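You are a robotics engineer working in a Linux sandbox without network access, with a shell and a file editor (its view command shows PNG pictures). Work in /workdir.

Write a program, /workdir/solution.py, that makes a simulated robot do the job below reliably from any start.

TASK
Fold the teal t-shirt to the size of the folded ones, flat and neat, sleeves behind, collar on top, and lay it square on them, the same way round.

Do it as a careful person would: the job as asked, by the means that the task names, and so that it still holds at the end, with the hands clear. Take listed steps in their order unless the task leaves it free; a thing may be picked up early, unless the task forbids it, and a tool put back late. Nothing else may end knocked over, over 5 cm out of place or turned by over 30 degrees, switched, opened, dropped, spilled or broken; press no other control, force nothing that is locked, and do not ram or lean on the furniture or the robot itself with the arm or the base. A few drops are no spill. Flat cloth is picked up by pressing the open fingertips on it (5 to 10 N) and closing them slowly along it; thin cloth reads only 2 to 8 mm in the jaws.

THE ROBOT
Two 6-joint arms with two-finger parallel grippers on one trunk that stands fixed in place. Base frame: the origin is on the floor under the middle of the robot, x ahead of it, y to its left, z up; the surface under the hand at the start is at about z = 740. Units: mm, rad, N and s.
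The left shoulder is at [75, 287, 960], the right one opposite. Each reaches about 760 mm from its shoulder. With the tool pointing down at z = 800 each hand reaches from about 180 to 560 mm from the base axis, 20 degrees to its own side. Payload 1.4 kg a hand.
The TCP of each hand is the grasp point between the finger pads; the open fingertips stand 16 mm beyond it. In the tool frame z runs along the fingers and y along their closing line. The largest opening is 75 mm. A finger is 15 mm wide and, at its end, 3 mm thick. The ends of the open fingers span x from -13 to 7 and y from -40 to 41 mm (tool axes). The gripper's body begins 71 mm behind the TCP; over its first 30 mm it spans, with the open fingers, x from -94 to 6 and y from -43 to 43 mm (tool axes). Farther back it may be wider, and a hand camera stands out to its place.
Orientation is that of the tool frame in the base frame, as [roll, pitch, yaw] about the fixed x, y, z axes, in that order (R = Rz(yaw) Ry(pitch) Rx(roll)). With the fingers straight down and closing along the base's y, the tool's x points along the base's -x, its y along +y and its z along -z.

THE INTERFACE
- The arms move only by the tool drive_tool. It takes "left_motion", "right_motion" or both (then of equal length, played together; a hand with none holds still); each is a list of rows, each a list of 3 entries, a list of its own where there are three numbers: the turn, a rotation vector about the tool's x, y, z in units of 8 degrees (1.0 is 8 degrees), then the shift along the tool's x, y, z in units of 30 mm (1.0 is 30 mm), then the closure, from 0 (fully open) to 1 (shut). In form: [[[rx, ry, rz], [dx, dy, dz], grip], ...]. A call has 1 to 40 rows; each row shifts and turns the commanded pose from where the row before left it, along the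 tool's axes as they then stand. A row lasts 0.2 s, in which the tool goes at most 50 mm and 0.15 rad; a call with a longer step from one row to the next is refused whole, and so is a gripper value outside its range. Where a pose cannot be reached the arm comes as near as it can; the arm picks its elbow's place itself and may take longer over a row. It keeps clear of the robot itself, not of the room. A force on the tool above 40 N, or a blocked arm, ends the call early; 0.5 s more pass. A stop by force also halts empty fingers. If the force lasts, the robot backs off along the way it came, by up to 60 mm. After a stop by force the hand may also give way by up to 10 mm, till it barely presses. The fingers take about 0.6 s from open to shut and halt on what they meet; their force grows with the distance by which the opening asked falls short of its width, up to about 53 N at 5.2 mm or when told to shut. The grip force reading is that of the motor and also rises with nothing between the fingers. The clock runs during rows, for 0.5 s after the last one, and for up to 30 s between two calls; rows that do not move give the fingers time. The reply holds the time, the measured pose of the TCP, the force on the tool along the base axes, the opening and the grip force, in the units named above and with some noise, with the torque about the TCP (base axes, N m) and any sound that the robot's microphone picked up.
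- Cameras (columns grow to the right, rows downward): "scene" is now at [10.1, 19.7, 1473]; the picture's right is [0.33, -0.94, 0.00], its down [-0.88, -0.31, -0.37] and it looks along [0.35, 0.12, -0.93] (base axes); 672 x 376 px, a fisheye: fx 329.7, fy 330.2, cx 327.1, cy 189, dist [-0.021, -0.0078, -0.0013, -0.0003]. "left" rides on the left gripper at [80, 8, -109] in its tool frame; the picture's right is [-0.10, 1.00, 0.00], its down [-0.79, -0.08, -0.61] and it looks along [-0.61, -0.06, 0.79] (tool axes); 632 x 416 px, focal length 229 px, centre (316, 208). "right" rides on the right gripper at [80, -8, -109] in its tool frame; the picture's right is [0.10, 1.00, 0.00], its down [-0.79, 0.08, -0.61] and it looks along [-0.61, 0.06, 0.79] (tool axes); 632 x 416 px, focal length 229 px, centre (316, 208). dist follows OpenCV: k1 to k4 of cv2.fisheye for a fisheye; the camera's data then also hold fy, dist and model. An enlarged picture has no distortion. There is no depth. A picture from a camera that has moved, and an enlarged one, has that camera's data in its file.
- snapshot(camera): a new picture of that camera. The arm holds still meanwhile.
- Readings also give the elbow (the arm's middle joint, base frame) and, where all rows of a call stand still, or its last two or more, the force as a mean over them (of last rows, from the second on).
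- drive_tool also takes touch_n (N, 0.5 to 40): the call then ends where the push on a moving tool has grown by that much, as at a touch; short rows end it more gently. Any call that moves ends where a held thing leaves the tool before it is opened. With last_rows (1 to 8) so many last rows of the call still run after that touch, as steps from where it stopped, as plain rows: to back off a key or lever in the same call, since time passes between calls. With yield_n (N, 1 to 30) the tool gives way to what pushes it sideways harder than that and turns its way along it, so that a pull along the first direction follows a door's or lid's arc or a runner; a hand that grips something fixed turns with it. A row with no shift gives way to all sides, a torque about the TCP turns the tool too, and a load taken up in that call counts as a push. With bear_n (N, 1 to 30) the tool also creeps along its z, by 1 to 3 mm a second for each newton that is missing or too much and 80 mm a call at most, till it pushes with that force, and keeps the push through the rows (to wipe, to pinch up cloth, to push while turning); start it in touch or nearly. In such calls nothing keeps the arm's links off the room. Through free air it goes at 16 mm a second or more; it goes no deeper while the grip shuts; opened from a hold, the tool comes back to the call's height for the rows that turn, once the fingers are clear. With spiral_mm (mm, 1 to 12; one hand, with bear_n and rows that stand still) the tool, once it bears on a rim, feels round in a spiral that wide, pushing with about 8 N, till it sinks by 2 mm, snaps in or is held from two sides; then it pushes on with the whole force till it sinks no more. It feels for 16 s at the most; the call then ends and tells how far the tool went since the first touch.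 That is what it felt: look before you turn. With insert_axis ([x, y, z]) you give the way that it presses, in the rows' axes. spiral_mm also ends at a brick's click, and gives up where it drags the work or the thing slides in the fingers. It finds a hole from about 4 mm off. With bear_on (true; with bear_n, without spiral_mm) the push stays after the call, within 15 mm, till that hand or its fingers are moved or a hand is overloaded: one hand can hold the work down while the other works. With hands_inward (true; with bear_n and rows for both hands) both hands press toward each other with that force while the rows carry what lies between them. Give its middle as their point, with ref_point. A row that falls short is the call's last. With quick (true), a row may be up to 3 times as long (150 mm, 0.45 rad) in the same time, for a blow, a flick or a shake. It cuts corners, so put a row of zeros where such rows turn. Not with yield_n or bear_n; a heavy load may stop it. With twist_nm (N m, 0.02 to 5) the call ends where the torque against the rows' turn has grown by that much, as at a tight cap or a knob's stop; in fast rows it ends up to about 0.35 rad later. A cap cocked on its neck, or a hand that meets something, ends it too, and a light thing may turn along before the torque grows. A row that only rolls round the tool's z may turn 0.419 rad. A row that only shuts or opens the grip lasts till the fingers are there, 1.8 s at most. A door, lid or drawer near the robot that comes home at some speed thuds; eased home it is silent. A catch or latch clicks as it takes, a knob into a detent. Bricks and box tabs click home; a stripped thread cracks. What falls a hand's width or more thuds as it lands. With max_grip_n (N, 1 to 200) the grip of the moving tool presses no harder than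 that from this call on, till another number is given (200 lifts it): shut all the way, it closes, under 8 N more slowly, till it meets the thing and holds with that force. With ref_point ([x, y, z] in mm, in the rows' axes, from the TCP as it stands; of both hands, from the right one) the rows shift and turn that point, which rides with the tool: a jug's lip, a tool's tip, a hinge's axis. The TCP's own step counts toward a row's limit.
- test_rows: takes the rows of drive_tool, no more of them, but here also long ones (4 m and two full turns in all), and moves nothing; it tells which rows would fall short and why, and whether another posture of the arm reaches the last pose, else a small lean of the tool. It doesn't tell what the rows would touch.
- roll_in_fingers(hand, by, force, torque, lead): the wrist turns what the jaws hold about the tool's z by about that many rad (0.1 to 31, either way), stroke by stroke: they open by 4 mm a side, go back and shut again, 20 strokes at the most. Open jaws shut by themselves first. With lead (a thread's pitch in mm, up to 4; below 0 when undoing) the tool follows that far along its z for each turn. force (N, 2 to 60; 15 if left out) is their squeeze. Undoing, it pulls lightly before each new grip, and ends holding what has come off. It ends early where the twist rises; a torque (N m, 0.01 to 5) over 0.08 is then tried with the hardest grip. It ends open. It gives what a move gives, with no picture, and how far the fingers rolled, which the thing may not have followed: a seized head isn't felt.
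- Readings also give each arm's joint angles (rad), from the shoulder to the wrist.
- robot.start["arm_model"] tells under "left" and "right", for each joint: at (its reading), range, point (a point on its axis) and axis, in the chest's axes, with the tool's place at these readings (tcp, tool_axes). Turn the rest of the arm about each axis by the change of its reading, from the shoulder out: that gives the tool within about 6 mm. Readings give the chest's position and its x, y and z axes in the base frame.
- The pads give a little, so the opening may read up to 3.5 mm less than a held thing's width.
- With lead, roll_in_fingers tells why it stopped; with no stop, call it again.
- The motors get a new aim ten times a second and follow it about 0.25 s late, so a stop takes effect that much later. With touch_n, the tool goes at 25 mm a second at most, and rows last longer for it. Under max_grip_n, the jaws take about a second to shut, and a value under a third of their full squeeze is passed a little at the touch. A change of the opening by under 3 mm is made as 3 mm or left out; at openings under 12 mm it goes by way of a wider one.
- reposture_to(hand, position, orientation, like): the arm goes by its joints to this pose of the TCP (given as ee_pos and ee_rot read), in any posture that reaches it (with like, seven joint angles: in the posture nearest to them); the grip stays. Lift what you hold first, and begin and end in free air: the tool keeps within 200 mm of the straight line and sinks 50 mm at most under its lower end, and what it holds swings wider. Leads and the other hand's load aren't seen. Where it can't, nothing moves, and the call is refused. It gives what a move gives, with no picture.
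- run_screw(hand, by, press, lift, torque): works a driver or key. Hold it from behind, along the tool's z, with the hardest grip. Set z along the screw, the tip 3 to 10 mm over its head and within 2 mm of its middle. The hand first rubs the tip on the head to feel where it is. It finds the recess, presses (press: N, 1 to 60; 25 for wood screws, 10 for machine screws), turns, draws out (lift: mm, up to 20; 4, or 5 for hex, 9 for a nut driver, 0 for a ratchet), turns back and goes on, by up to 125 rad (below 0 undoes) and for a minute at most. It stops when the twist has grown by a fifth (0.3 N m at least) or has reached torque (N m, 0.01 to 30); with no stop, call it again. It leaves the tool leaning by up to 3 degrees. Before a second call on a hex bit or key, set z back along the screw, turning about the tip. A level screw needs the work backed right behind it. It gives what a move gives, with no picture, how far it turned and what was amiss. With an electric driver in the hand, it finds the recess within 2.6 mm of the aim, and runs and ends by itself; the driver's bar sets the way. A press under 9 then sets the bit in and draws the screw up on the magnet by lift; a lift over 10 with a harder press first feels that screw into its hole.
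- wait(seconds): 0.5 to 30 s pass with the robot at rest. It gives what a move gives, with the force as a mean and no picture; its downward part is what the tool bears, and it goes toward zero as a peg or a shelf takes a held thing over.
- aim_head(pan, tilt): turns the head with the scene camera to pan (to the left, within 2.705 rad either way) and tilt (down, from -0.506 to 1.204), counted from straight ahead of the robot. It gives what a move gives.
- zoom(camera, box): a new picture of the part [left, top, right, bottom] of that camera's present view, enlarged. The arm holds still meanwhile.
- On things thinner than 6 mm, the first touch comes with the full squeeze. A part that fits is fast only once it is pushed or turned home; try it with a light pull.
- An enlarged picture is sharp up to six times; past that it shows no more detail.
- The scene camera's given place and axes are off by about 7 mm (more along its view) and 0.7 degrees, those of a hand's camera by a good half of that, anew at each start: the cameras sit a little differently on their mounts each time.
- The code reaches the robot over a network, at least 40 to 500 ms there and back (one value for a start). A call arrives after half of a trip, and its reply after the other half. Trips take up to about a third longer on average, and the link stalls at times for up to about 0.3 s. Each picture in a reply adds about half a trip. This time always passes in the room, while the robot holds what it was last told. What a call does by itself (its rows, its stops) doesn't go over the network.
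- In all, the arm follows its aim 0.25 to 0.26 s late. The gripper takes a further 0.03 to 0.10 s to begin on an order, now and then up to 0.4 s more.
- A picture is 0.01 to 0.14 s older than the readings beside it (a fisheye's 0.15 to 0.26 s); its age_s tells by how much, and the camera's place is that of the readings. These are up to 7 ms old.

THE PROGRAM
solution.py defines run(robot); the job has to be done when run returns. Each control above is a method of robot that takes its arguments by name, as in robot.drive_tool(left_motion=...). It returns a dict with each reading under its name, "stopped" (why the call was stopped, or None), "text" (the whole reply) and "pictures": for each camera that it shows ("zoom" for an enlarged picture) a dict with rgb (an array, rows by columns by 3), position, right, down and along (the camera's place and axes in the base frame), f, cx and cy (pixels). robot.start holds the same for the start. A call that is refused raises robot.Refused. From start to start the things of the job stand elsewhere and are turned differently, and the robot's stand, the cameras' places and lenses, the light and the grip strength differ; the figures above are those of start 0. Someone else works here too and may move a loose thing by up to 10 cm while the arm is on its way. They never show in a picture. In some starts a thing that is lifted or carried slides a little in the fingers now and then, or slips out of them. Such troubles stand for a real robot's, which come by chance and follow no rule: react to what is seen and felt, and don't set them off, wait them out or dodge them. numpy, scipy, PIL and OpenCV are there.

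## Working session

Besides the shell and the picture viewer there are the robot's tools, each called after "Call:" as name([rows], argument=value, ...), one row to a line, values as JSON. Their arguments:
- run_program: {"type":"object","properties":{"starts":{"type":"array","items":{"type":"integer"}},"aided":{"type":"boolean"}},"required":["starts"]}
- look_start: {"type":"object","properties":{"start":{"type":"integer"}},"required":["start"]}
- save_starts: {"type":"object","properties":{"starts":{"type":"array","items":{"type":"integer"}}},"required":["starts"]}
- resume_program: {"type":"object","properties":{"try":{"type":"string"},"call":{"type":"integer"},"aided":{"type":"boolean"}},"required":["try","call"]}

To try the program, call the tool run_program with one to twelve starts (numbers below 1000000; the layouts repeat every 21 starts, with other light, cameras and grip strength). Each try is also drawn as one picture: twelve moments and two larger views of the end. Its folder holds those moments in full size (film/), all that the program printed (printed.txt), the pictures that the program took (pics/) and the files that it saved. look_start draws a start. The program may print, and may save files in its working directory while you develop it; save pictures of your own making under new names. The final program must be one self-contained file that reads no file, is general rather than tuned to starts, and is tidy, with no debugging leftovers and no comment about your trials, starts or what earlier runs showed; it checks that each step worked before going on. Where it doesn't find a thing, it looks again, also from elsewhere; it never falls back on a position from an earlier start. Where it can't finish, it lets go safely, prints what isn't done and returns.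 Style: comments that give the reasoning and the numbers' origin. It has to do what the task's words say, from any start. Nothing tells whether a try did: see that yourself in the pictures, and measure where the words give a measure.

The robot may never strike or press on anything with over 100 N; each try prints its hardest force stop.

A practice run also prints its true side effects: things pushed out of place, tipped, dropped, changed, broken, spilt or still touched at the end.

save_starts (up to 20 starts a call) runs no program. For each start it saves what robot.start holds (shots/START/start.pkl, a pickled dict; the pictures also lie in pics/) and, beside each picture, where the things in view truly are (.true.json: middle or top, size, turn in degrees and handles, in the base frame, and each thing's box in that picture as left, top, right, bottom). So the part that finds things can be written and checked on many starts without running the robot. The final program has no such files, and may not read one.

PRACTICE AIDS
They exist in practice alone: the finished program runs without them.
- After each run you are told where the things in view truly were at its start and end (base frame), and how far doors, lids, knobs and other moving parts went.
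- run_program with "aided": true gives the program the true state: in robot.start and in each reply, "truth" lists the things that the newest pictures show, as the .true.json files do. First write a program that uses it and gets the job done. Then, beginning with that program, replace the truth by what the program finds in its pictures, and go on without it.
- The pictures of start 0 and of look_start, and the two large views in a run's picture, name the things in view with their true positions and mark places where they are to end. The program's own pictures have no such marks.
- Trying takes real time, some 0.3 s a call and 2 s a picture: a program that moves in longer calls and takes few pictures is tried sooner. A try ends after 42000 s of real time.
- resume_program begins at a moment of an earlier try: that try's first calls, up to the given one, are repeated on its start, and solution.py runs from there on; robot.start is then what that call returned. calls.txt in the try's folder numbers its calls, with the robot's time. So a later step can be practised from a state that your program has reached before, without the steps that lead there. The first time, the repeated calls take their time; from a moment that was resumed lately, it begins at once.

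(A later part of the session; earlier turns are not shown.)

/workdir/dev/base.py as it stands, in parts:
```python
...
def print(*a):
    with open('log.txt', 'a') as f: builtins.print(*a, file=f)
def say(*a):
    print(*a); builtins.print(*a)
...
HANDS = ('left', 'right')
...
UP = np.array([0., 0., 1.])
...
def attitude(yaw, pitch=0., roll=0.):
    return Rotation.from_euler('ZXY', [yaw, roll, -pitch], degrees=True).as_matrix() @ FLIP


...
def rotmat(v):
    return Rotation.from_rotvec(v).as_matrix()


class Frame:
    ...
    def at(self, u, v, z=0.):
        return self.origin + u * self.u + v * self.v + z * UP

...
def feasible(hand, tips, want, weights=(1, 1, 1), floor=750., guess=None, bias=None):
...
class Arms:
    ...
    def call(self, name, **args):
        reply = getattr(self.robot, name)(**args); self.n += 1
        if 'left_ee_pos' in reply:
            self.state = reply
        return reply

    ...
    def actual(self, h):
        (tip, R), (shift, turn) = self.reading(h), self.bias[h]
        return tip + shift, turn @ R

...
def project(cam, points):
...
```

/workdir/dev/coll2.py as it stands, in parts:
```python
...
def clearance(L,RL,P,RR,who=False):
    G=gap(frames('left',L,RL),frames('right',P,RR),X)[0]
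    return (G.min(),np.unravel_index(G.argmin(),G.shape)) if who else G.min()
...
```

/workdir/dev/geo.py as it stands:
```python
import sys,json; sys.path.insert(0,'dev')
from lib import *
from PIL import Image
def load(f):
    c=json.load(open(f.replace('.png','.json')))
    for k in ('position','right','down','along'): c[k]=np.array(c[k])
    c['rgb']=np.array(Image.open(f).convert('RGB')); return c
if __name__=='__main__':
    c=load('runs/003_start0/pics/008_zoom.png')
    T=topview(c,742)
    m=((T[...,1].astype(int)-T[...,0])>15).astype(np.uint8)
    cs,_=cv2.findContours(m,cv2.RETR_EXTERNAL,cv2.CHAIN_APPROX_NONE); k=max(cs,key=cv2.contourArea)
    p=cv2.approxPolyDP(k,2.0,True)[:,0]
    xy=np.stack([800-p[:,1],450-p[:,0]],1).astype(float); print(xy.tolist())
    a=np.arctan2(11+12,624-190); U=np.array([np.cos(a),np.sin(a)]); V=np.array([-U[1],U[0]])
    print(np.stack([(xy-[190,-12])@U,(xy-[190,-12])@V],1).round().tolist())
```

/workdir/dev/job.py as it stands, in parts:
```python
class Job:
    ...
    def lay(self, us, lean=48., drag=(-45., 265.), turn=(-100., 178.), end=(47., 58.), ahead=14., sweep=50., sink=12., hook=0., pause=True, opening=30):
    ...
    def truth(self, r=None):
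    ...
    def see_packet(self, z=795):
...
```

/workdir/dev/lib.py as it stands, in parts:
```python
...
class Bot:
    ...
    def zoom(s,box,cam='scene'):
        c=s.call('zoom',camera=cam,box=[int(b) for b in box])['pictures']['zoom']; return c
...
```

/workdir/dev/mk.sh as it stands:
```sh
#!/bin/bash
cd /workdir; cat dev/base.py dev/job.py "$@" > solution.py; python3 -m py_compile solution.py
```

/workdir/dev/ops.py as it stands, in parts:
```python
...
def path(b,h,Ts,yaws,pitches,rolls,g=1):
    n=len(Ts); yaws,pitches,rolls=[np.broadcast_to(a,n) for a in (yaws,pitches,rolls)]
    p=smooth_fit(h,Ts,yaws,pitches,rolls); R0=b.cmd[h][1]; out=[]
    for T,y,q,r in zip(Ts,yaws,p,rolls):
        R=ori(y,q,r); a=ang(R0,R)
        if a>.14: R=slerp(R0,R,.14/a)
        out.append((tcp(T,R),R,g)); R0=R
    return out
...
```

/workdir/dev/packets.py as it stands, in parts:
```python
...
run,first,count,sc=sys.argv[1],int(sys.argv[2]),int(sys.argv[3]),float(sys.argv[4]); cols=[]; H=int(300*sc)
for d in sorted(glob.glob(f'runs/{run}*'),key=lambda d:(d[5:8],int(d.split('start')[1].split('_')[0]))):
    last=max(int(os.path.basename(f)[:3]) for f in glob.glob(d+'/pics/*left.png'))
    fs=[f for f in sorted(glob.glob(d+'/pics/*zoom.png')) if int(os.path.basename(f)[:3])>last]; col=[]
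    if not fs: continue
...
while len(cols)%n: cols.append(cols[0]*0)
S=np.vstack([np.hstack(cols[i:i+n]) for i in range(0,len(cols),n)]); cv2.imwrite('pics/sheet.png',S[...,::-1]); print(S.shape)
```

```bash
cd /workdir && cat > dev/att.py <<'E'
import sys; sys.path.insert(0,'dev')
from coll2 import *
import itertools
def cl(L,wl,P,wr):
    al,ar=feasible('left',[L],wl),feasible('right',[P],wr)
    c,who=clearance(L,attitude(*al),P,attitude(*ar),True)
    return c,who,al,ar
if __name__=='__main__':
    print('far pinch')
    for wl in [(0,-10,-48),(0,0,-48),(0,10,-48),(0,20,-48),(0,0,-60),(0,15,-60),(-15,0,-48),(15,0,-48),(15,15,-48),(0,25,-35)]:
        o=[]
        for x,y in ((330,-30),(370,-70)):
            for dz,rr in ((0,5),(55,5),(0,15),(55,15)):
                c,who,al,ar=cl(np.array([x+26,y,763.]),wl,np.array([x+172,y,749.+dz]),(0,0,rr)); o.append(f'{c:4.0f}{tuple(map(int,who))}')
        print(wl,al,*o)
    print('lay')
    piles=[(314,-231,2),(314,-300,-18),(320,-310,18),(380,-280,10),(380,-280,-18),(480,-245,18),(480,-245,-13)]
    for wl,wr in [((0,-10,-48),(0,0,0)),((0,-10,-48),(0,0,20)),((0,0,-48),(0,0,20)),((0,10,-48),(0,0,20)),((0,0,-40),(0,0,30)),((0,10,-30),(0,0,30))]:
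        print(wl,wr)
        for v,z in ((130,270),(-45,250),(-100,178),(-30,130),(30,45),(100,35)):
            o=[]
            for x,y,an in piles:
                f=Frame((x,y),an); c,who,al,ar=cl(f.at(-85,v,782+z),np.add(wl,(an,0,0)),f.at(62,v,782+z),np.add(wr,(an,0,0))); o.append(f'{c:4.0f} {al[1]:3.0f},{al[2]:3.0f} {ar[1]:3.0f} |')
            print('  ',f'{v:4d} {z:3d}',*o)
E
python3 dev/att.py
```

```text
far pinch
(0, -10, -48) [  0. -10. -48.]   41(22, 14)   32(7, 14)   45(22, 21)   38(22, 21)   39(22, 14)   31(7, 14)   44(22, 21)   38(22, 21)
(0, 0, -48) [  0.   0. -48.]   53(22, 14)   50(22, 21)   67(22, 14)   54(22, 21)   51(22, 14)   50(22, 21)   65(22, 14)   54(22, 21)
(0, 10, -48) [  0.  10. -48.]   71(12, 17)   71(22, 21)   85(22, 14)   75(22, 21)   68(22, 14)   70(22, 21)   82(22, 14)   74(22, 21)
(0, 20, -48) [  0.  20. -48.]   79(12, 17)   86(7, 19)   99(21, 17)   96(22, 21)   76(12, 17)   85(7, 19)   86(21, 17)   96(22, 21)
(0, 0, -60) [  0.   0. -60.]   66(22, 21)   62(22, 21)   69(22, 21)   66(22, 21)   65(22, 14)   61(22, 21)   69(22, 21)   66(22, 21)
(0, 15, -60) [  0.  15. -60.]   88(21, 17)   92(22, 21)  101(21, 17)   96(22, 21)   78(21, 17)   91(22, 21)   89(21, 17)   96(22, 21)
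(-15, 0, -48) [-15.   0. -48.]   27(22, 14)   22(7, 14)   39(22, 14)   27(22, 21)   23(22, 14)   22(7, 14)   36(22, 14)   26(22, 21)
(15, 0, -48) [ 15.   0. -48.]   78(12, 17)   82(22, 21)   95(21, 17)   85(22, 21)   73(21, 17)   81(22, 21)   83(21, 17)   85(22, 21)
(15, 15, -48) [ 15.  15. -48.]   86(12, 19)   84(7, 19)   98(21, 17)  106(7, 19)   75(21, 17)   82(7, 19)   86(21, 17)  101(7, 19)
(0, 25, -35) [  0.  25. -35.]   60(12, 19)   54(7, 19)   83(12, 19)   74(7, 19)   55(12, 19)   54(7, 19)   76(12, 19)   71(7, 19)
lay
(0, -10, -48) (0, 0, 0)
    130 270   34 -10,-48  13 |   42  -8,-49  12 |   33 -10,-48  13 |   32 -10,-48  17 |   60  -4,-52  17 |   22 -10,-48  30 |   36   0,-56  30 |
    -45 250   35 -10,-48   9 |   70  -2,-58   9 |   38  -7,-62   9 |   57  -5,-60  14 |   79   0,-60  12 |   40  -3,-65  28 |   53   3,-63  24 |
   -100 178   44  -8,-51   0 |   79  -1,-60   0 |   58  -4,-72   0 |   40  -2,-66   3 |   87   1,-61   0 |   61   1,-74  21 |   81   5,-64  13 |
    -30 130   37 -10,-48   0 |   51  -6,-51   0 |   38 -10,-49   0 |   41  -9,-50   0 |   62  -4,-53   0 |   46  -6,-54  13 |   75  -0,-56   9 |
     30  45   37 -10,-48   0 |   34 -10,-48   0 |   37 -10,-48   0 |   37 -10,-48   0 |   41  -8,-49   0 |   35 -10,-48   5 |   60  -4,-51   6 |
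    100  35   37 -10,-48   0 |   31 -10,-48   0 |   33 -11,-48   0 |   37 -10,-48   0 |   30 -10,-48   0 |   36 -10,-48   4 |   49  -6,-49  11 |
(0, -10, -48) (0, 0, 20)
    130 270   40 -10,-48   4 |   48  -8,-49   3 |   38 -10,-48  10 |   39 -10,-48  11 |   67  -4,-52   7 |   37 -10,-48  23 |   62   0,-56  18 |
    -45 250   39 -10,-48   9 |   77  -2,-58   7 |   40  -7,-62  16 |   63  -5,-60  16 |   87   0,-60   8 |   32  -3,-65  30 |   72   3,-63  16 |
   -100 178   48  -8,-51   0 |   85  -1,-60   0 |   60  -4,-72   8 |   51  -2,-66  10 |   93   1,-61   0 |   48   1,-74  26 |   92   5,-64   9 |
    -30 130   40 -10,-48   0 |   56  -6,-51   0 |   42 -10,-49   0 |   45  -9,-50   0 |   67  -4,-53   0 |   54  -6,-54  16 |   84  -0,-56   4 |
     30  45   40 -10,-48   0 |   40 -10,-48   0 |   40 -10,-48   0 |   40 -10,-48   0 |   47  -8,-49   0 |   38 -10,-48   7 |   66  -4,-51   0 |
    100  35   40 -10,-48   0 |   40 -10,-48   0 |   36 -11,-48   0 |   40 -10,-48   0 |   40 -10,-48   0 |   39 -10,-48   3 |   55  -6,-49   3 |
(0, 0, -48) (0, 0, 20)
    130 270   63   0,-48   4 |   63   0,-48   3 |   61   0,-48  10 |   62   0,-48  11 |   71   2,-49   7 |   45   0,-48  23 |   61   6,-53  18 |
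    -45 250   61   0,-48   9 |   85   5,-55   7 |   20   1,-61  16 |   46   3,-58  16 |   94   7,-57   8 |   32   5,-63  30 |   71  10,-60  16 |
   -100 178   46   0,-48   0 |   75   6,-57   0 |   56   3,-72   8 |   39   5,-65  10 |   85   8,-58   0 |   48   8,-73  26 |   92  11,-61   9 |
    -30 130   63   0,-48   0 |   63   0,-48   0 |   38   0,-48   0 |   44   0,-48   0 |   72   2,-50   0 |   66   2,-51  16 |   88   6,-53   4 |
     30  45   63   0,-48   0 |   63   0,-48   0 |   63   0,-48   0 |   63   0,-48   0 |   63   0,-48   0 |   62   0,-48   7 |   68   1,-49   0 |
    100  35   63  -0,-47   0 |   63   0,-48   0 |   40  -6,-48   0 |   63  -0,-48   0 |   63   0,-48   0 |   63   0,-48   3 |   63   0,-48   3 |
(0, 10, -48) (0, 0, 20)
    130 270   86  10,-48   4 |   87  10,-48   3 |   44  10,-48  10 |   81  10,-48  11 |   87  10,-48   7 |   47  10,-48  23 |   60  11,-49  18 |
    -45 250   44  10,-48   9 |   69  12,-52   7 |    2  10,-61  16 |   22  12,-56  16 |   93  14,-53   8 |   32  13,-62  30 |   71  17,-57  16 |
   -100 178   30  10,-48   0 |   59  14,-53   0 |   54  10,-71   8 |   28  13,-63  10 |   69  15,-54   0 |   48  15,-72  26 |   90  18,-58   9 |
    -30 130   87  10,-48   0 |   87  10,-48   0 |   33  10,-48   0 |   29  10,-48   0 |   87  10,-48   0 |   43  10,-48  16 |   92  12,-49   4 |
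     30  45   84   9,-47   0 |   84   9,-47   0 |   73   7,-48   0 |   84   9,-47   0 |   87  10,-48   0 |   60  10,-48   7 |   87  10,-48   0 |
    100  35   75   6,-43   0 |   82   9,-48   0 |   45  -0,-47   0 |   75   6,-43   0 |   87  10,-48   0 |   78  10,-48   3 |   87  10,-48   3 |
(0, 0, -40) (0, 0, 30)
    130 270   64   0,-40   1 |   66   1,-41   0 |   49   0,-40   9 |   63   0,-40   8 |   82   5,-44   3 |   50   0,-40  19 |   72   9,-47  14 |
    -45 250   57   1,-43   8 |   76   8,-52   7 |   18   2,-61  18 |   41   4,-57  17 |   99  10,-54   6 |   32   6,-63  28 |   80  13,-57  13 |
   -100 178   37   2,-46   2 |   65   9,-54   0 |   58   3,-72  12 |   41   6,-64  12 |   78  11,-55   0 |   44   9,-73  26 |   97  14,-58   8 |
    -30 130   64   0,-40   0 |   75   3,-43   0 |   31   1,-47   1 |   33   2,-44   2 |   84   5,-45   0 |   58   4,-50  16 |   98   9,-48   3 |
     30  45   64   0,-40   0 |   64   0,-40   0 |   64   0,-40   0 |   64   0,-40   0 |   64   0,-40   0 |   62   0,-40   8 |   77   3,-42   0 |
    100  35   64   0,-40   0 |   64   0,-40   0 |   45  -5,-38   0 |   64   0,-40   0 |   64   0,-40   0 |   63   0,-40   4 |   64   0,-40   0 |
(0, 10, -30) (0, 0, 30)
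    130 270   84  10,-30   1 |   87  11,-31   0 |    0  10,-30   9 |   53  10,-30   8 |   98  14,-34   3 |   49  10,-31  19 |   69  19,-37  14 |
    -45 250   18  12,-40   8 |   42  19,-47   7 |    3  10,-61  18 |   16  14,-55  17 |   69  21,-47   6 |   32  15,-61  28 |   79  24,-51  13 |
   -100 178   16  13,-43   2 |   45  19,-49   0 |   57  10,-71  12 |   30  15,-63  12 |   52  21,-49   0 |   44  16,-72  26 |   69  24,-53   8 |
    -30 130   40  10,-30   0 |   73  13,-35   0 |   28  10,-46   1 |   12  12,-41   2 |   84  15,-36   0 |   27  14,-47  16 |   83  19,-40   3 |
     30  45   85  10,-30   0 |   85  10,-30   0 |   64  10,-30   0 |   50  10,-30   0 |   85  10,-30   0 |   24  10,-30   8 |   91  12,-31   0 |
    100  35   85  10,-30   0 |   85  10,-30   0 |   77   9,-25   0 |   81  10,-30   0 |   85  10,-30   0 |   37  10,-30   4 |   85  10,-30   0 |
```

```bash
cd /workdir && cat > dev/att2.py <<'E'
import sys; sys.path.insert(0,'dev')
from att import *
crease=76; high=35
for wl,wr in [((0,-10,-35),(0,0,0)),((0,0,-35),(0,0,0)),((0,0,-45),(0,0,0)),((0,10,-35),(0,0,0)),((0,0,-35),(0,0,15)),((15,0,-35),(0,0,0)),((0,0,-25),(0,0,0))]:
    print(wl,wr)
    for x0,y0 in ((234,10),(234,50),(250,10),(250,50),(272,30),(272,50)):
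        to=Frame((x0,y0),-1); uv={'left':(38,-158),'right':(337,-240)}
        out={h:-uv[h][1]-18 for h in HANDS}; r={'right':out['right']-crease-14,'left':out['left']-crease-4}
        def arc(h,k):
            k=.1+.9*k
            return to.at(uv[h][0],r[h]*(1-np.cos(np.pi*k))-out[h],744+18+(high-18)*k+(.85*r[h]+8)*np.sin(np.pi*k))
        o=[]
        for k in (0,.3,.45,.6,.8,1,2):
            d=70*to.v*(k==2); c,who,al,ar=cl(arc('left',min(k,1))+d,wl,arc('right',min(k,1))+d,wr); o.append(f'{c:4.0f} {al[1]:3.0f},{al[2]:3.0f} {ar[0]:3.0f},{ar[1]:3.0f},{ar[2]:3.0f} |')
        print('  ',x0,y0,*o)
E
python3 dev/att2.py | cut -c1-220
```

```text
(0, -10, -35) (0, 0, 0)
   234 10  106 -10,-35  -0, 11,  2 |   68 -10,-35  -1, 18,  6 |   42 -10,-35  -2, 22, 10 |   19 -10,-35  -2, 24, 14 |   11 -10,-35  -3, 25, 18 |   35 -10,-35  -3, 25, 18 |   21 -10,-35  -5, 30, 28 |
   234 50  107 -10,-35  -1, 12,  3 |   70 -10,-35  -1, 20,  8 |   45 -10,-35  -2, 24, 13 |   22 -10,-35  -3, 26, 18 |   15 -10,-35  -4, 28, 22 |   28 -10,-35  -4, 28, 23 |   16 -10,-35  -7, 32, 35 |
   250 10  105 -10,-35  -0, 14,  2 |   66 -10,-35  -1, 21,  7 |   41 -10,-35  -2, 25, 11 |   19 -10,-35  -3, 27, 15 |   14 -10,-35  -3, 28, 19 |   28 -10,-35  -3, 28, 20 |   16 -10,-35  -5, 32, 30 |
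   250 50  107 -10,-35  -1, 15,  4 |   70 -10,-35  -2, 23,  9 |   45 -10,-35  -2, 27, 14 |   23 -10,-35  -3, 29, 19 |   19 -10,-35  -4, 30, 24 |   21 -10,-35  -4, 30, 25 |   13 -10,-35  -7, 34, 38 |
   272 30  106 -10,-35  -1, 19,  4 |   68 -10,-35  -2, 26,  9 |   43 -10,-35  -2, 30, 14 |   23 -10,-35  -3, 32, 19 |   23 -10,-35  -4, 33, 24 |   16 -10,-35  -4, 33, 25 |   14 -10,-35  -7, 36, 38 |
   272 50  108 -10,-35  -1, 20,  5 |   70 -10,-35  -2, 27, 11 |   46 -10,-35  -3, 30, 16 |   26 -10,-35  -3, 33, 21 |   25 -10,-35  -5, 34, 27 |   14 -10,-35  -5, 34, 28 |   16 -10,-35  -9, 37, 42 |
(0, 0, -35) (0, 0, 0)
   234 10  113  -4,-34  -0, 11,  2 |   93   0,-35  -1, 18,  6 |   69   0,-35  -2, 22, 10 |   51   0,-35  -2, 24, 14 |   49   0,-35  -3, 25, 18 |   37  -4,-34  -3, 25, 18 |   27  -4,-34  -5, 30, 28 |
   234 50  115  -4,-34  -1, 12,  3 |   93   0,-35  -1, 20,  8 |   69   0,-35  -2, 24, 13 |   51   0,-35  -3, 26, 18 |   49   0,-35  -4, 28, 22 |   30  -4,-34  -4, 28, 23 |   25  -4,-34  -7, 32, 35 |
   250 10  119   0,-35  -0, 14,  2 |   90   0,-35  -1, 21,  7 |   67   0,-35  -2, 25, 11 |   50   0,-35  -3, 27, 15 |   50   0,-35  -3, 28, 19 |   39   0,-35  -3, 28, 20 |   34   0,-35  -5, 32, 30 |
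   250 50  132   0,-35  -1, 15,  4 |   91   0,-35  -2, 23,  9 |   68   0,-35  -2, 27, 14 |   51   0,-35  -3, 29, 19 |   47   0,-35  -4, 30, 24 |   35   0,-35  -4, 30, 25 |   35   0,-35  -7, 34, 38 |
   272 30  130   0,-35  -1, 19,  4 |   90   0,-35  -2, 26,  9 |   67   0,-35  -2, 30, 14 |   51   0,-35  -3, 32, 19 |   40   0,-35  -4, 33, 24 |   33   0,-35  -4, 33, 25 |   35   0,-35  -7, 36, 38 |
   272 50  131   0,-35  -1, 20,  5 |   91   0,-35  -2, 27, 11 |   68   0,-35  -3, 30, 16 |   52   0,-35  -3, 33, 21 |   38   0,-35  -5, 34, 27 |   33   0,-35  -5, 34, 28 |   37   0,-35  -9, 37, 42 |
(0, 0, -45) (0, 0, 0)
   234 10  135  -5,-45  -0, 11,  2 |  117   0,-45  -1, 18,  6 |   92   0,-45  -2, 22, 10 |   69   0,-45  -2, 24, 14 |   51  -1,-44  -3, 25, 18 |   41  -4,-45  -3, 25, 18 |   30  -4,-45  -5, 30, 28 |
   234 50  136  -5,-45  -1, 12,  3 |  118   0,-45  -1, 20,  8 |   92   0,-45  -2, 24, 13 |   70   0,-45  -3, 26, 18 |   52  -1,-44  -4, 28, 22 |   34  -4,-45  -4, 28, 23 |   26  -4,-45  -7, 32, 35 |
   250 10  147  -0,-45  -0, 14,  2 |  115   0,-45  -1, 21,  7 |   90   0,-45  -2, 25, 11 |   68   0,-45  -3, 27, 15 |   56   0,-45  -3, 28, 19 |   45   0,-45  -3, 28, 20 |   38   0,-45  -5, 32, 30 |
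   250 50  155  -0,-45  -1, 15,  4 |  116   0,-45  -2, 23,  9 |   91   0,-45  -2, 27, 14 |   69   0,-45  -3, 29, 19 |   58   0,-45  -4, 30, 24 |   40   0,-45  -4, 30, 25 |   37   0,-45  -7, 34, 38 |
   272 30  154   0,-45  -1, 19,  4 |  114   0,-45  -2, 26,  9 |   89   0,-45  -2, 30, 14 |   67   0,-45  -3, 32, 19 |   51   0,-45  -4, 33, 24 |   36   0,-45  -4, 33, 25 |   35   0,-45  -7, 36, 38 |
   272 50  154   0,-45  -1, 20,  5 |  115   0,-45  -2, 27, 11 |   90   0,-45  -3, 30, 16 |   69   0,-45  -3, 33, 21 |   48   0,-45  -5, 34, 27 |   35   0,-45  -5, 34, 28 |   35   0,-45  -9, 37, 42 |
(0, 10, -35) (0, 0, 0)
   234 10  103  -2,-31  -0, 11,  2 |  116  10,-35  -1, 18,  6 |  102  10,-35  -2, 22, 10 |   87  10,-35  -2, 24, 14 |   67   8,-33  -3, 25, 18 |   36  -1,-33  -3, 25, 18 |   28  -1,-33  -5, 30, 28 |
   234 50  110  -2,-31  -1, 12,  3 |  121  10,-35  -1, 20,  8 |  100  10,-35  -2, 24, 13 |   85  10,-35  -3, 26, 18 |   61   8,-33  -4, 28, 22 |   30  -1,-33  -4, 28, 23 |   27  -1,-33  -7, 32, 35 |
   250 10  114   3,-35  -0, 14,  2 |  119  10,-35  -1, 21,  7 |   99  10,-35  -2, 25, 11 |   85  10,-35  -3, 27, 15 |   62   9,-34  -3, 28, 19 |   41   4,-35  -3, 28, 20 |   39   5,-35  -5, 32, 30 |
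   250 50  132   3,-35  -1, 15,  4 |  119  10,-35  -2, 23,  9 |   98  10,-35  -2, 27, 14 |   84  10,-35  -3, 29, 19 |   57   9,-34  -4, 30, 24 |   38   4,-35  -4, 30, 25 |   41   5,-35  -7, 34, 38 |
   272 30  122  10,-35  -1, 19,  4 |  117  10,-35  -2, 26,  9 |   97  10,-35  -2, 30, 14 |   81  10,-35  -3, 32, 19 |   55  10,-35  -4, 33, 24 |   55  10,-35  -4, 33, 25 |   59  10,-35  -7, 36, 38 |
   272 50  132  10,-35  -1, 20,  5 |  117  10,-35  -2, 27, 11 |   97  10,-35  -3, 30, 16 |   79  10,-35  -3, 33, 21 |   54  10,-35  -5, 34, 27 |   56  10,-35  -5, 34, 28 |   60  10,-35  -9, 37, 42 |
(0, 0, -35) (0, 0, 15)
   234 10  129  -4,-34  -2,  8, 16 |  114   0,-35  -4, 13, 19 |   88   0,-35  -5, 15, 22 |   66   0,-35  -6, 17, 25 |   56   0,-35  -6, 18, 27 |   52  -4,-34  -6, 17, 27 |   39  -4,-34  -9, 22, 35 |
   234 50  141  -4,-34  -2,  8, 17 |  114   0,-35  -5, 14, 21 |   87   0,-35  -6, 16, 25 |   64   0,-35  -7, 18, 28 |   53   0,-35  -8, 19, 31 |   44  -4,-34  -8, 20, 31 |   32  -4,-34 -11, 24, 41 |
   250 10  133   0,-35  -3, 11, 17 |  109   0,-35  -5, 16, 21 |   83   0,-35  -6, 18, 24 |   62   0,-35  -7, 19, 27 |   54   0,-35  -7, 20, 29 |   53   0,-35  -7, 20, 29 |   42   0,-35 -10, 24, 37 |
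   250 50  151   0,-35  -3, 12, 18 |  110   0,-35  -5, 17, 22 |   83   0,-35  -7, 19, 26 |   61   0,-35  -8, 20, 30 |   52   0,-35  -8, 22, 33 |   47   0,-35  -9, 22, 33 |   38   0,-35 -12, 26, 43 |
   272 30  147   0,-35  -5, 16, 18 |  104   0,-35  -6, 20, 23 |   78   0,-35  -8, 22, 27 |   58   0,-35  -8, 23, 31 |   52   0,-35  -9, 24, 34 |   41   0,-35  -9, 24, 34 |   35   0,-35 -12, 28, 44 |
   272 50  149   0,-35  -5, 16, 19 |  105   0,-35  -7, 20, 24 |   79   0,-35  -8, 22, 28 |   58   0,-35  -9, 23, 32 |   52   0,-35 -10, 25, 36 |   39   0,-35 -10, 25, 36 |   35   0,-35 -14, 29, 48 |
(15, 0, -35) (0, 0, 0)
   234 10  109  -6,-29  -0, 11,  2 |  121   0,-35  -1, 18,  6 |   99   0,-35  -2, 22, 10 |   83   0,-35  -2, 24, 14 |   80   0,-35  -3, 25, 18 |   50  -7,-29  -3, 25, 18 |   42  -7,-30  -5, 30, 28 |
   234 50  127  -6,-29  -1, 12,  3 |  120   0,-35  -1, 20,  8 |   98   0,-35  -2, 24, 13 |   81   0,-35  -3, 26, 18 |   78   0,-35  -4, 28, 22 |   45  -7,-29  -4, 28, 23 |   40  -7,-30  -7, 32, 35 |
   250 10  117  -4,-32  -0, 14,  2 |  118   0,-35  -1, 21,  7 |   96   0,-35  -2, 25, 11 |   81   0,-35  -3, 27, 15 |   77   0,-35  -3, 28, 19 |   50  -5,-32  -3, 28, 20 |   45  -4,-33  -5, 32, 30 |
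   250 50  136  -4,-32  -1, 15,  4 |  118   0,-35  -2, 23,  9 |   96   0,-35  -2, 27, 14 |   80   0,-35  -3, 29, 19 |   72   0,-35  -4, 30, 24 |   46  -5,-32  -4, 30, 25 |   44  -4,-33  -7, 34, 38 |
   272 30  130   0,-35  -1, 19,  4 |  116   0,-35  -2, 26,  9 |   94   0,-35  -2, 30, 14 |   79   0,-35  -3, 32, 19 |   66   0,-35  -4, 33, 24 |   57   0,-35  -4, 33, 25 |   57   0,-35  -7, 36, 38 |
   272 50  140   0,-35  -1, 20,  5 |  116   0,-35  -2, 27, 11 |   94   0,-35  -3, 30, 16 |   80   0,-35  -3, 33, 21 |   64   0,-35  -5, 34, 27 |   57   0,-35  -5, 34, 28 |   57   0,-35  -9, 37, 42 |
(0, 0, -25) (0, 0, 0)
   234 10   83  -1,-25  -0, 11,  2 |   71   0,-25  -1, 18,  6 |   50   0,-25  -2, 22, 10 |   40   0,-25  -2, 24, 14 |   50   0,-25  -3, 25, 18 |   39  -1,-24  -3, 25, 18 |   33  -1,-25  -5, 30, 28 |
   234 50  102  -1,-25  -1, 12,  3 |   70   0,-25  -1, 20,  8 |   49   0,-25  -2, 24, 13 |   38   0,-25  -3, 26, 18 |   46   0,-25  -4, 28, 22 |   34  -1,-24  -4, 28, 23 |   33  -1,-25  -7, 32, 35 |
   250 10   88   0,-25  -0, 14,  2 |   68   0,-25  -1, 21,  7 |   48   0,-25  -2, 25, 11 |   39   0,-25  -3, 27, 15 |   46   0,-25  -3, 28, 19 |   37   0,-25  -3, 28, 20 |   34   0,-25  -5, 32, 30 |
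   250 50  108   0,-25  -1, 15,  4 |   68   0,-25  -2, 23,  9 |   48   0,-25  -2, 27, 14 |   38   0,-25  -3, 29, 19 |   39   0,-25  -4, 30, 24 |   34   0,-25  -4, 30, 25 |   37   0,-25  -7, 34, 38 |
   272 30  105   0,-25  -1, 19,  4 |   67   0,-25  -2, 26,  9 |   48   0,-25  -2, 30, 14 |   40   0,-25  -3, 32, 19 |   33   0,-25  -4, 33, 24 |   34   0,-25  -4, 33, 25 |   40   0,-25  -7, 36, 38 |
   272 50  108   0,-25  -1, 20,  5 |   68   0,-25  -2, 27, 11 |   49   0,-25  -3, 30, 16 |   41   0,-25  -3, 33, 21 |   30   0,-25  -5, 34, 27 |   35   0,-25  -5, 34, 28 |   42   0,-25  -9, 37, 42 |
```

```bash
cd /workdir && for d in runs/02[234]_start*; do echo $d $(grep -m1 'frame' $d/log.txt) $(grep -m1 plate $d/log.txt); done | cut -c1-150; for d in runs/02[34]_start*; do echo $d; grep -E 'hem u|piece|collar' $d/log.txt; done; ls shots | head -30 | tr '\n' ' '; cat shots/0/pics/*scene*.true.json 2>/dev/null | head -c 1800
```

```text
runs/022_start115 frame [283.9 87.9 0. ] 8.3 tip [332.6 257.1] top 446.0
runs/022_start126 frame [195.8 -2.8 0. ] 3.0 tip [334.4 259.5] top 447.0
runs/022_start139 frame [185.9 71.2 0. ] 2.0 tip [320.4 255.6] top 431.0
runs/022_start26 frame [182.1 -74.4 0. ] 2.8 tip [324.3 256.5] top 438.0
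runs/022_start29 frame [301.2 40.7 0. ] 3.5 tip [335.3 257.8] top 446.0
runs/022_start39 frame [195.3 -15.3 0. ] 2.9 tip [328.5 257.1] top 440.0
runs/022_start45 frame [218.8 -31.8 0. ] 2.3 tip [331.5 257. ] top 444.0
runs/022_start48 frame [198.9 -9.7 0. ] 3.4 tip [330.1 257.5] top 441.0
runs/022_start56 frame [204.2 53.3 0. ] 1.1 tip [324.3 257.4] top 437.0
runs/022_start57 frame [232.3 -74.6 0. ] 2.2 tip [328.1 255.2] top 442.0
runs/022_start64 frame [182.6 45.7 0. ] 3.0 tip [324.2 256.7] top 433.0
runs/022_start70 frame [303.3 118.8 0. ] 2.5 tip [327.3 256. ] top 438.0
runs/023_start252 frame [201. -7.5 0. ] 2.8 tip [327.3 257.8] top 437.0 plate 166.5
runs/023_start257 frame [199. -60.9 0. ] 2.8 tip [329.3 258.1] top 442.0 plate 165.5
runs/023_start264 frame [196.1 49.4 0. ] 3.5 tip [330.8 258.8] top 442.0 plate 162.5
runs/023_start269 frame [237.7 83.8 0. ] 2.7 tip [324.5 255.3] top 434.0 plate 161.5
runs/024_start252 frame [201. -7.6 0. ] 2.8 tip [327.8 257.9] top 437.0 plate 167.5
runs/024_start257 frame [197.8 -60.8 0. ] 2.7 tip [330.3 258.2] top 444.0 plate 165.5
runs/024_start259 frame [314. 122.2 0. ] 3.1 tip [340.5 259.6] top 454.0 plate 177.5
runs/024_start264 frame [196.2 49.4 0. ] 3.5 tip [330.8 258.8] top 442.0 plate 161.5
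runs/024_start265 frame [195.9 95.9 0. ] 3.4 tip [331.2 258.7] top 443.0 plate 163.5
runs/024_start269 frame [237.7 83.8 0. ] 2.6 tip [324.4 255.3] top 434.0 plate 162.5
runs/023_start252
runs/023_start257
runs/023_start264
  piece [274.6  18.9   0. ] -12.5 len 242.0 span 335.0 edge [1.4 0.3 1.  0.3 0.4 0.2 0.3]
runs/023_start269
  piece [276.8  26.9   0. ] -13.0 len 218.0 span 333.0 edge [11.5  9.4  6.9  4.3  2.7  1.2  0. ]
runs/024_start252
  hem u -2 438 v -80:166 -88:167 -94:166 -103:249 -107:150
  collar [19.9 20.6  2.7] n 171 fit [0.3 0.6]
  piece [347.3 -60.3   0. ] 0.9 len 224.0 span 354.0 edge [-2.1  0.6  2.1 -0.3 -0.7 -1.   0.7]
runs/024_start257
  hem u -2 445 v -75:166 -83:166 -88:166 -95:247 -102:159
  collar [25.7  1.2  0. ] n 186 fit [0.4 0.7]
  piece [353.3 -94.9   0. ] -1.0 len 236.0 span 348.0 edge [-1.6  0.9  1.2 -0.3  0.1  0.5  0. ]
runs/024_start259
  hem u -3 450 v -96:166 -97:166 -97:166 -96:249 -94:170
  collar [17.1 -1.5 -1.9] n 172 fit [0.4 0.7]
  piece [353.3 -49.5   0. ] -4.0 len 235.0 span 352.0 edge [ 1.1  0.7 -1.  -1.6 -1.1 -0.3  1.5]
runs/024_start264
runs/024_start265
  hem u -2 446 v -98:166 -98:166 -94:166 -90:249 -87:162
  collar [25.9 17.3 -0.6] n 169 fit [0.4 0.7]
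  piece [342.5 -26.4   0. ] -2.7 len 229.0 span 343.0 edge [ 0.3  0.6 -0.3 -0.8 -0.9  0.2  0.4]
runs/024_start269
  hem u -1 431 v -96:165 -98:166 -96:166 -96:254 -95:129
  collar [ 7.5 -1.6 -1.6] n 186 fit [0.3 0.6]
  piece [323.6 -52.    0. ] -3.3 len 219.0 span 348.0 edge [-0.6  0.6  0.1 -0.5 -0.2 -0.3  0.7]
0 1 10 11 12 13 14 15 16 17 18 19 2 3 4 5 6 7 8 9 {"time_s": 0.0, "things": [{"name": "teal t-shirt", "centre": [421.0, 0.0, 742.0], "corners": [[181.0, 154.0, 742.0], [199.0, -178.0, 742.0], [549.0, -246.0, 743.0], [523.0, 258.0, 743.0]], "top_z": 748.0, "own_corners": [[199.0, -178.0, 742.0], [181.0, 154.0, 742.0], [523.0, 258.0, 743.0], [549.0, -246.0, 743.0]], "lies_open": 1.0, "neck": [624.0, 11.0, 742.0], "box": [301, 83, 486, 261]}, {"name": "folded white t-shirt", "centre": [336.0, -409.0, 771.0], "size": [189.0, 229.0, 21.0], "yaw": -73.0, "tilt": 0, "foot_top_z": [761.0, 782.0], "box": [496, 189, 566, 278]}, {"name": "folded yellow t-shirt", "centre": [346.0, -398.0, 750.0], "size": [189.0, 229.0, 21.0], "yaw": -75.0, "tilt": 0, "foot_top_z": [738.0, 762.0], "box": [493, 189, 535, 272]}]}
```

```bash
cd /workdir && for d in runs/024_start*; do echo $d $(ls $d/pics | grep png | tr '\n' ' '); done; cat > dev/stage.py <<'E'
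import sys,glob,os,re; sys.path.insert(0,'dev')
from geo import load,project
import numpy as np, cv2
# usage: stage.py run cols scale tags z half : crops of the zooms that the log marks 'PIC tag n'
run,cols,sc=sys.argv[1],int(sys.argv[2]),float(sys.argv[3]); tags=sys.argv[4].split(','); z=float(sys.argv[5]); hx,hy=eval(sys.argv[6])
ims=[]
for d in sorted(glob.glob(f'runs/{run}*'),key=lambda d:(d[5:8],int(d.split('start')[1]))):
    fs=sorted(glob.glob(d+'/pics/*zoom.png')); names=re.findall(r'PIC (\S+)',open(d+'/log.txt').read())
    for t in tags:
        t,_,i=t.partition(':'); ks=[k for k,n in enumerate(names) if n==t and k<len(fs)]
        if not ks or (i not in ('','*') and not -len(ks)<=int(i)<len(ks)): continue
        for w in (ks if i=='*' else [ks[int(i or -1)]]):
            c=load(fs[w])
            def tv(x0,x1,y0,y1,sc):
                X,Y=np.meshgrid(np.arange(x1,x0,-1/sc),np.arange(y1,y0,-1/sc),indexing='ij')
                uv=project(c,np.stack([X,Y,X*0+z],-1)).astype(np.float32)
                return cv2.remap(c['rgb'],uv[...,0],uv[...,1],cv2.INTER_LINEAR),X,Y
            im,X,Y=tv(150,800,-750,500,.3); m=im[...,1].astype(int)+im[...,2]>2.4*im[...,0]+10
            if not m.any(): continue
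            x,y=round(np.percentile(X[m],[1,99]).mean()),round(np.percentile(Y[m],[1,99]).mean()); g=np.percentile(im[m][:,1],70)
            im=tv(x-hx,x+hx,y-hy,y+hy,sc)[0][:int(2*hx*sc)-1,:int(2*hy*sc)-1]; im=np.ascontiguousarray((255*(im/255.)**(np.log(.55)/np.log(g/255))).astype(np.uint8))
            cv2.putText(im,d[5:].replace('start','')+' '+t+os.path.basename(fs[w])[:3],(3,14),0,.45,(255,0,0),1); ims.append(im)
while len(ims)%cols: ims.append(ims[0]*0)
S=np.vstack([np.hstack(ims[i:i+cols]) for i in range(0,len(ims),cols)]); cv2.imwrite('pics/sheet.png',S[...,::-1]); print(S.shape)
E
python3 - <<'E'
import sys,glob; sys.path.insert(0,'/workdir/dev')
from geo import load,project
import numpy as np,cv2
ims=[]
for d,i in ((252,-1),(257,-1),(259,-1),(265,-1),(269,-2)):
    fs=sorted(glob.glob(f'/workdir/runs/024_start{d}/pics/*zoom.png'))
    if d==259: i=-2
    c=load(fs[i]); X,Y=np.meshgrid(np.arange(620,300,-1/1.3),np.arange(320,-130,-1/1.3),indexing='ij')
    uv=project(c,np.stack([X,Y,X*0+750],-1)).astype(np.float32); im=cv2.remap(c['rgb'],uv[...,0],uv[...,1],cv2.INTER_LINEAR)
    ims.append((255*(im/255.)**.65).astype(np.uint8))
ims.append(ims[0]*0)
cv2.imwrite('/workdir/pics/sheet.png',np.vstack([np.hstack(ims[:3]),np.hstack(ims[3:])])[...,::-1])
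E
```

```text
runs/024_start252 000_left.png 000_right.png 000_scene.png 004_scene.png 005_zoom.png 014_zoom.png 017_left.png 028_right.png 045_zoom.png 048_left.png 049_right.png 058_zoom.png 067_zoom.png 068_scene.png 076_scene.png 078_left.png 088_right.png 098_scene.png
runs/024_start257 000_left.png 000_right.png 000_scene.png 003_scene.png 004_zoom.png 013_zoom.png 016_left.png 026_right.png 042_zoom.png 045_left.png 046_right.png 054_zoom.png 063_zoom.png 064_scene.png 072_scene.png 080_scene.png 082_left.png
runs/024_start259 000_left.png 000_right.png 000_scene.png 004_scene.png 005_zoom.png 014_zoom.png 016_left.png 027_right.png 043_zoom.png 046_left.png 047_right.png 057_zoom.png 066_zoom.png 067_scene.png 075_scene.png 077_left.png 086_right.png 096_scene.png 099_scene.png 101_scene.png 105_scene.png 110_zoom.png 111_scene.png
runs/024_start264 000_left.png 000_right.png 000_scene.png 004_scene.png 005_zoom.png 014_zoom.png 017_left.png 026_right.png
runs/024_start265 000_left.png 000_right.png 000_scene.png 004_scene.png 005_zoom.png 014_zoom.png 016_left.png 027_right.png 044_zoom.png 047_left.png 048_right.png 057_zoom.png 066_zoom.png 067_scene.png 075_scene.png 083_scene.png 085_left.png
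runs/024_start269 000_left.png 000_right.png 000_scene.png 004_scene.png 005_zoom.png 007_left.png 017_right.png 034_zoom.png 037_left.png 038_right.png 046_zoom.png 055_zoom.png 056_scene.png 058_left.png 067_right.png 077_scene.png 080_scene.png 082_scene.png 086_scene.png 091_zoom.png 092_scene.png
```

View /workdir/pics/sheet.png

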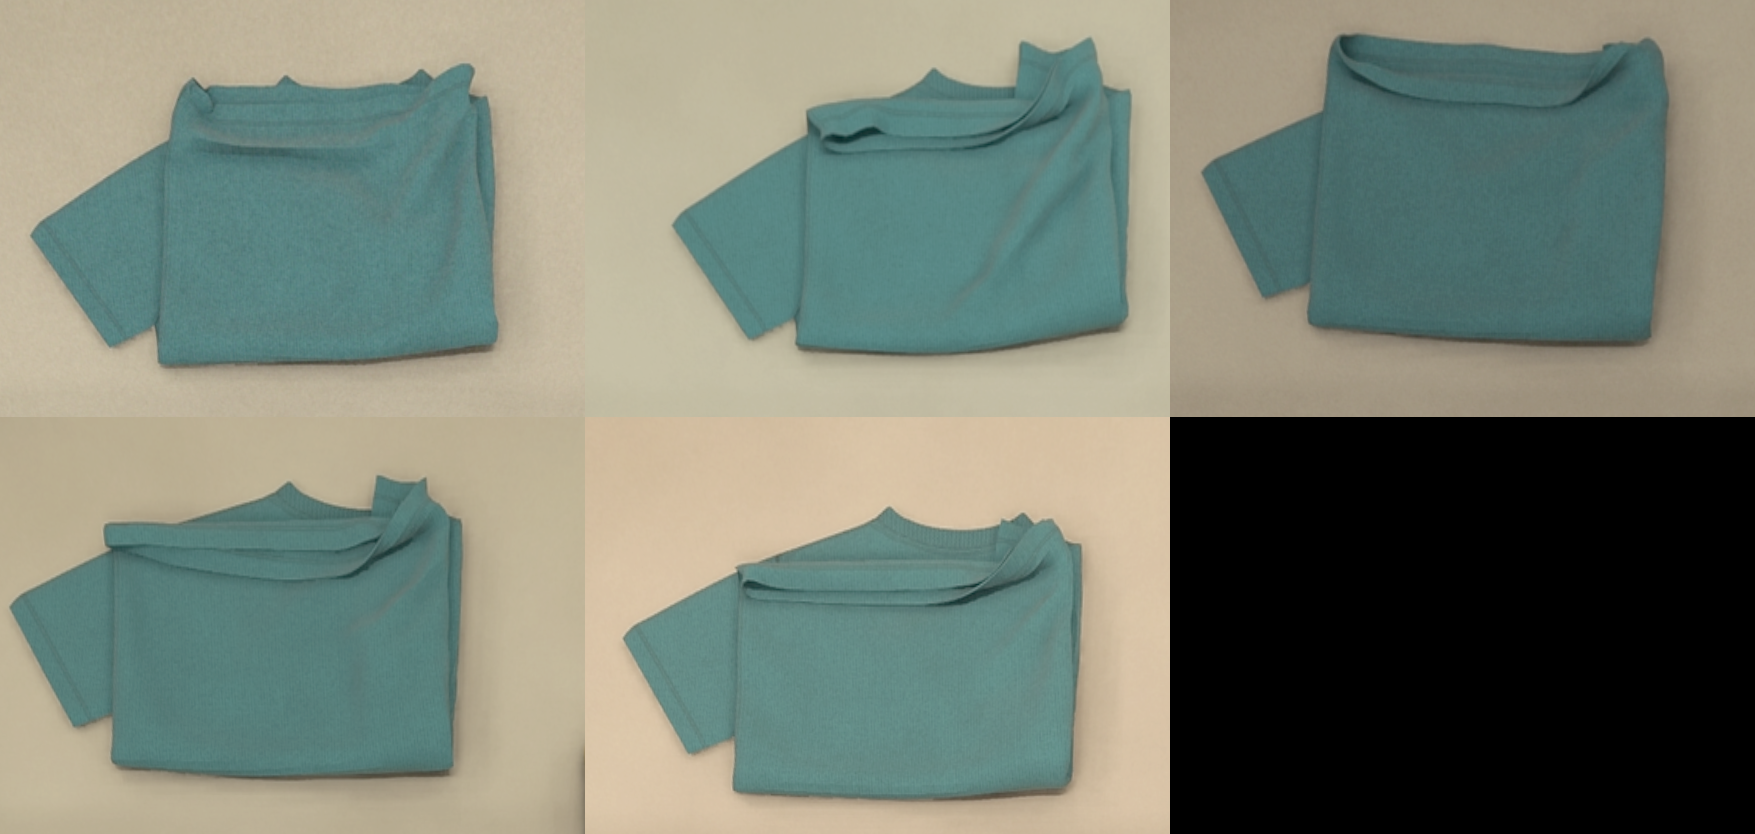

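```bash
cd /workdir && cat > dev/x8.py <<'E'


def run(robot):
    t0 = time.time(); j = Job(robot); a = j.arms
    a.opening = {h: 0. for h in HANDS}
    a.bias = {'left': (np.array([-5.3, -4.2, 0]), rotmat(np.radians([-.2, -2, -3.4]))), 'right': (np.array([-8.6, 8.8, 0]), rotmat(np.radians([.6, .7, 2.3])))}
    a.bias['right'] = (a.bias['right'][0] + UP * (749 - a.actual('right')[0][2]), a.bias['right'][1])
    j.scene = a.call('snapshot', camera='scene')['pictures']['scene']; j.pile = Frame((359.8, -271.1), -8.9); j.white = Frame((372, -275), -9)
    drive = a.drive
    def spy(paths, **k):
        ok = drive(paths, **k)
        if k.get('tag') in ('up', 'down', 'settle', 'away'):
            for h in HANDS: a.call('zoom', camera=h, box=[116, 40, 516, 340])
            print('SPY', k['tag'])
        return ok
    a.drive = spy
    for h in HANDS: a.call('zoom', camera=h, box=[116, 40, 516, 340])
    try:
        j.lay({'left': -83, 'right': 55}, end=(25, 45), sweep=70, pause=True, hook=20); j.see_packet(); j.truth()
    except Trouble as e:
        say('TROUBLE', e)
    say('real', round(time.time() - t0), j.widths)
E
sh dev/mk.sh dev/x8.py
```

```text
(no output)
```

Call:
resume_program(try="024_start269", call=58, aided=true)

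```text
start 269: the program ran to its end; ended at 182 s after 30 calls; force stops 0; side effects: none; picture: runs/030_start269/film.png
truly, at the start (base frame, mm): teal t-shirt middle [471.0, 100.0, 742.0], its own corners (two of the hem, then the upper outer ends) [[249.0, -78.0, 742.0], [231.0, 254.0, 742.0], [573.0, 358.0, 743.0], [599.0, -146.0, 743.0]], the middle of its top edge [674.0, 111.0, 742.0], 100% lying open; folded white t-shirt middle [372.0, -275.0, 771.0], turned -99.0 degrees; folded yellow t-shirt middle [382.0, -278.0, 750.0], turned -101.0 degrees
truly, at the end (base frame, mm): teal t-shirt middle [363.0, -278.0, 793.0], its own corners (two of the hem, then the upper outer ends) [[481.0, -244.0, 796.0], [470.0, -330.0, 783.0], [385.0, -216.0, 783.0], [384.0, -319.0, 795.0]], the middle of its top edge [463.0, -320.0, 792.0], 29% lying open; folded white t-shirt middle [372.0, -275.0, 771.0], turned -99.0 degrees; folded yellow t-shirt middle [382.0, -278.0, 750.0], turned -101.0 degrees
real 306 []
```

```bash
cd /workdir && grep -E 'SPY|packet' runs/030_start269/log.txt; python3 - <<'E'
import cv2,glob,json,numpy as np,os
fs=sorted(glob.glob('/workdir/runs/030_start269/pics/*zoom.png'))
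ims=[]
for f in fs:
    j=json.load(open(f[:-4]+'.json'))
    if j['position'][2]>1400: continue
    im=cv2.resize(cv2.imread(f),(420,315),interpolation=cv2.INTER_AREA); im=(255*(im/255.)**.6).astype(np.uint8)
    cv2.putText(im,os.path.basename(f)[:3],(3,14),0,.5,(0,0,255),1); ims.append(im)
print(len(ims))
while len(ims)%4: ims.append(ims[0]*0)
cv2.imwrite('/workdir/pics/sheet.png',np.vstack([np.hstack(ims[i:i+4]) for i in range(0,len(ims),4)]))
E
```

```text
SPY up
SPY down
  packet top 299.0 bottom 0.0 far [-220.    0.] mid [-220.    0.] near [-149.    0.] sun []
SPY settle
  packet top 137.0 bottom -111.0 far [-103.   50.] mid [-103.   28.] near [-95.  32.] sun [[-15. -30.]]
SPY away
SPY away
SPY away
  packet top 111.0 bottom -111.0 far [-102.  106.] mid [-102.   99.] near [-95.  90.] sun [[-13. -27.]]
14
```

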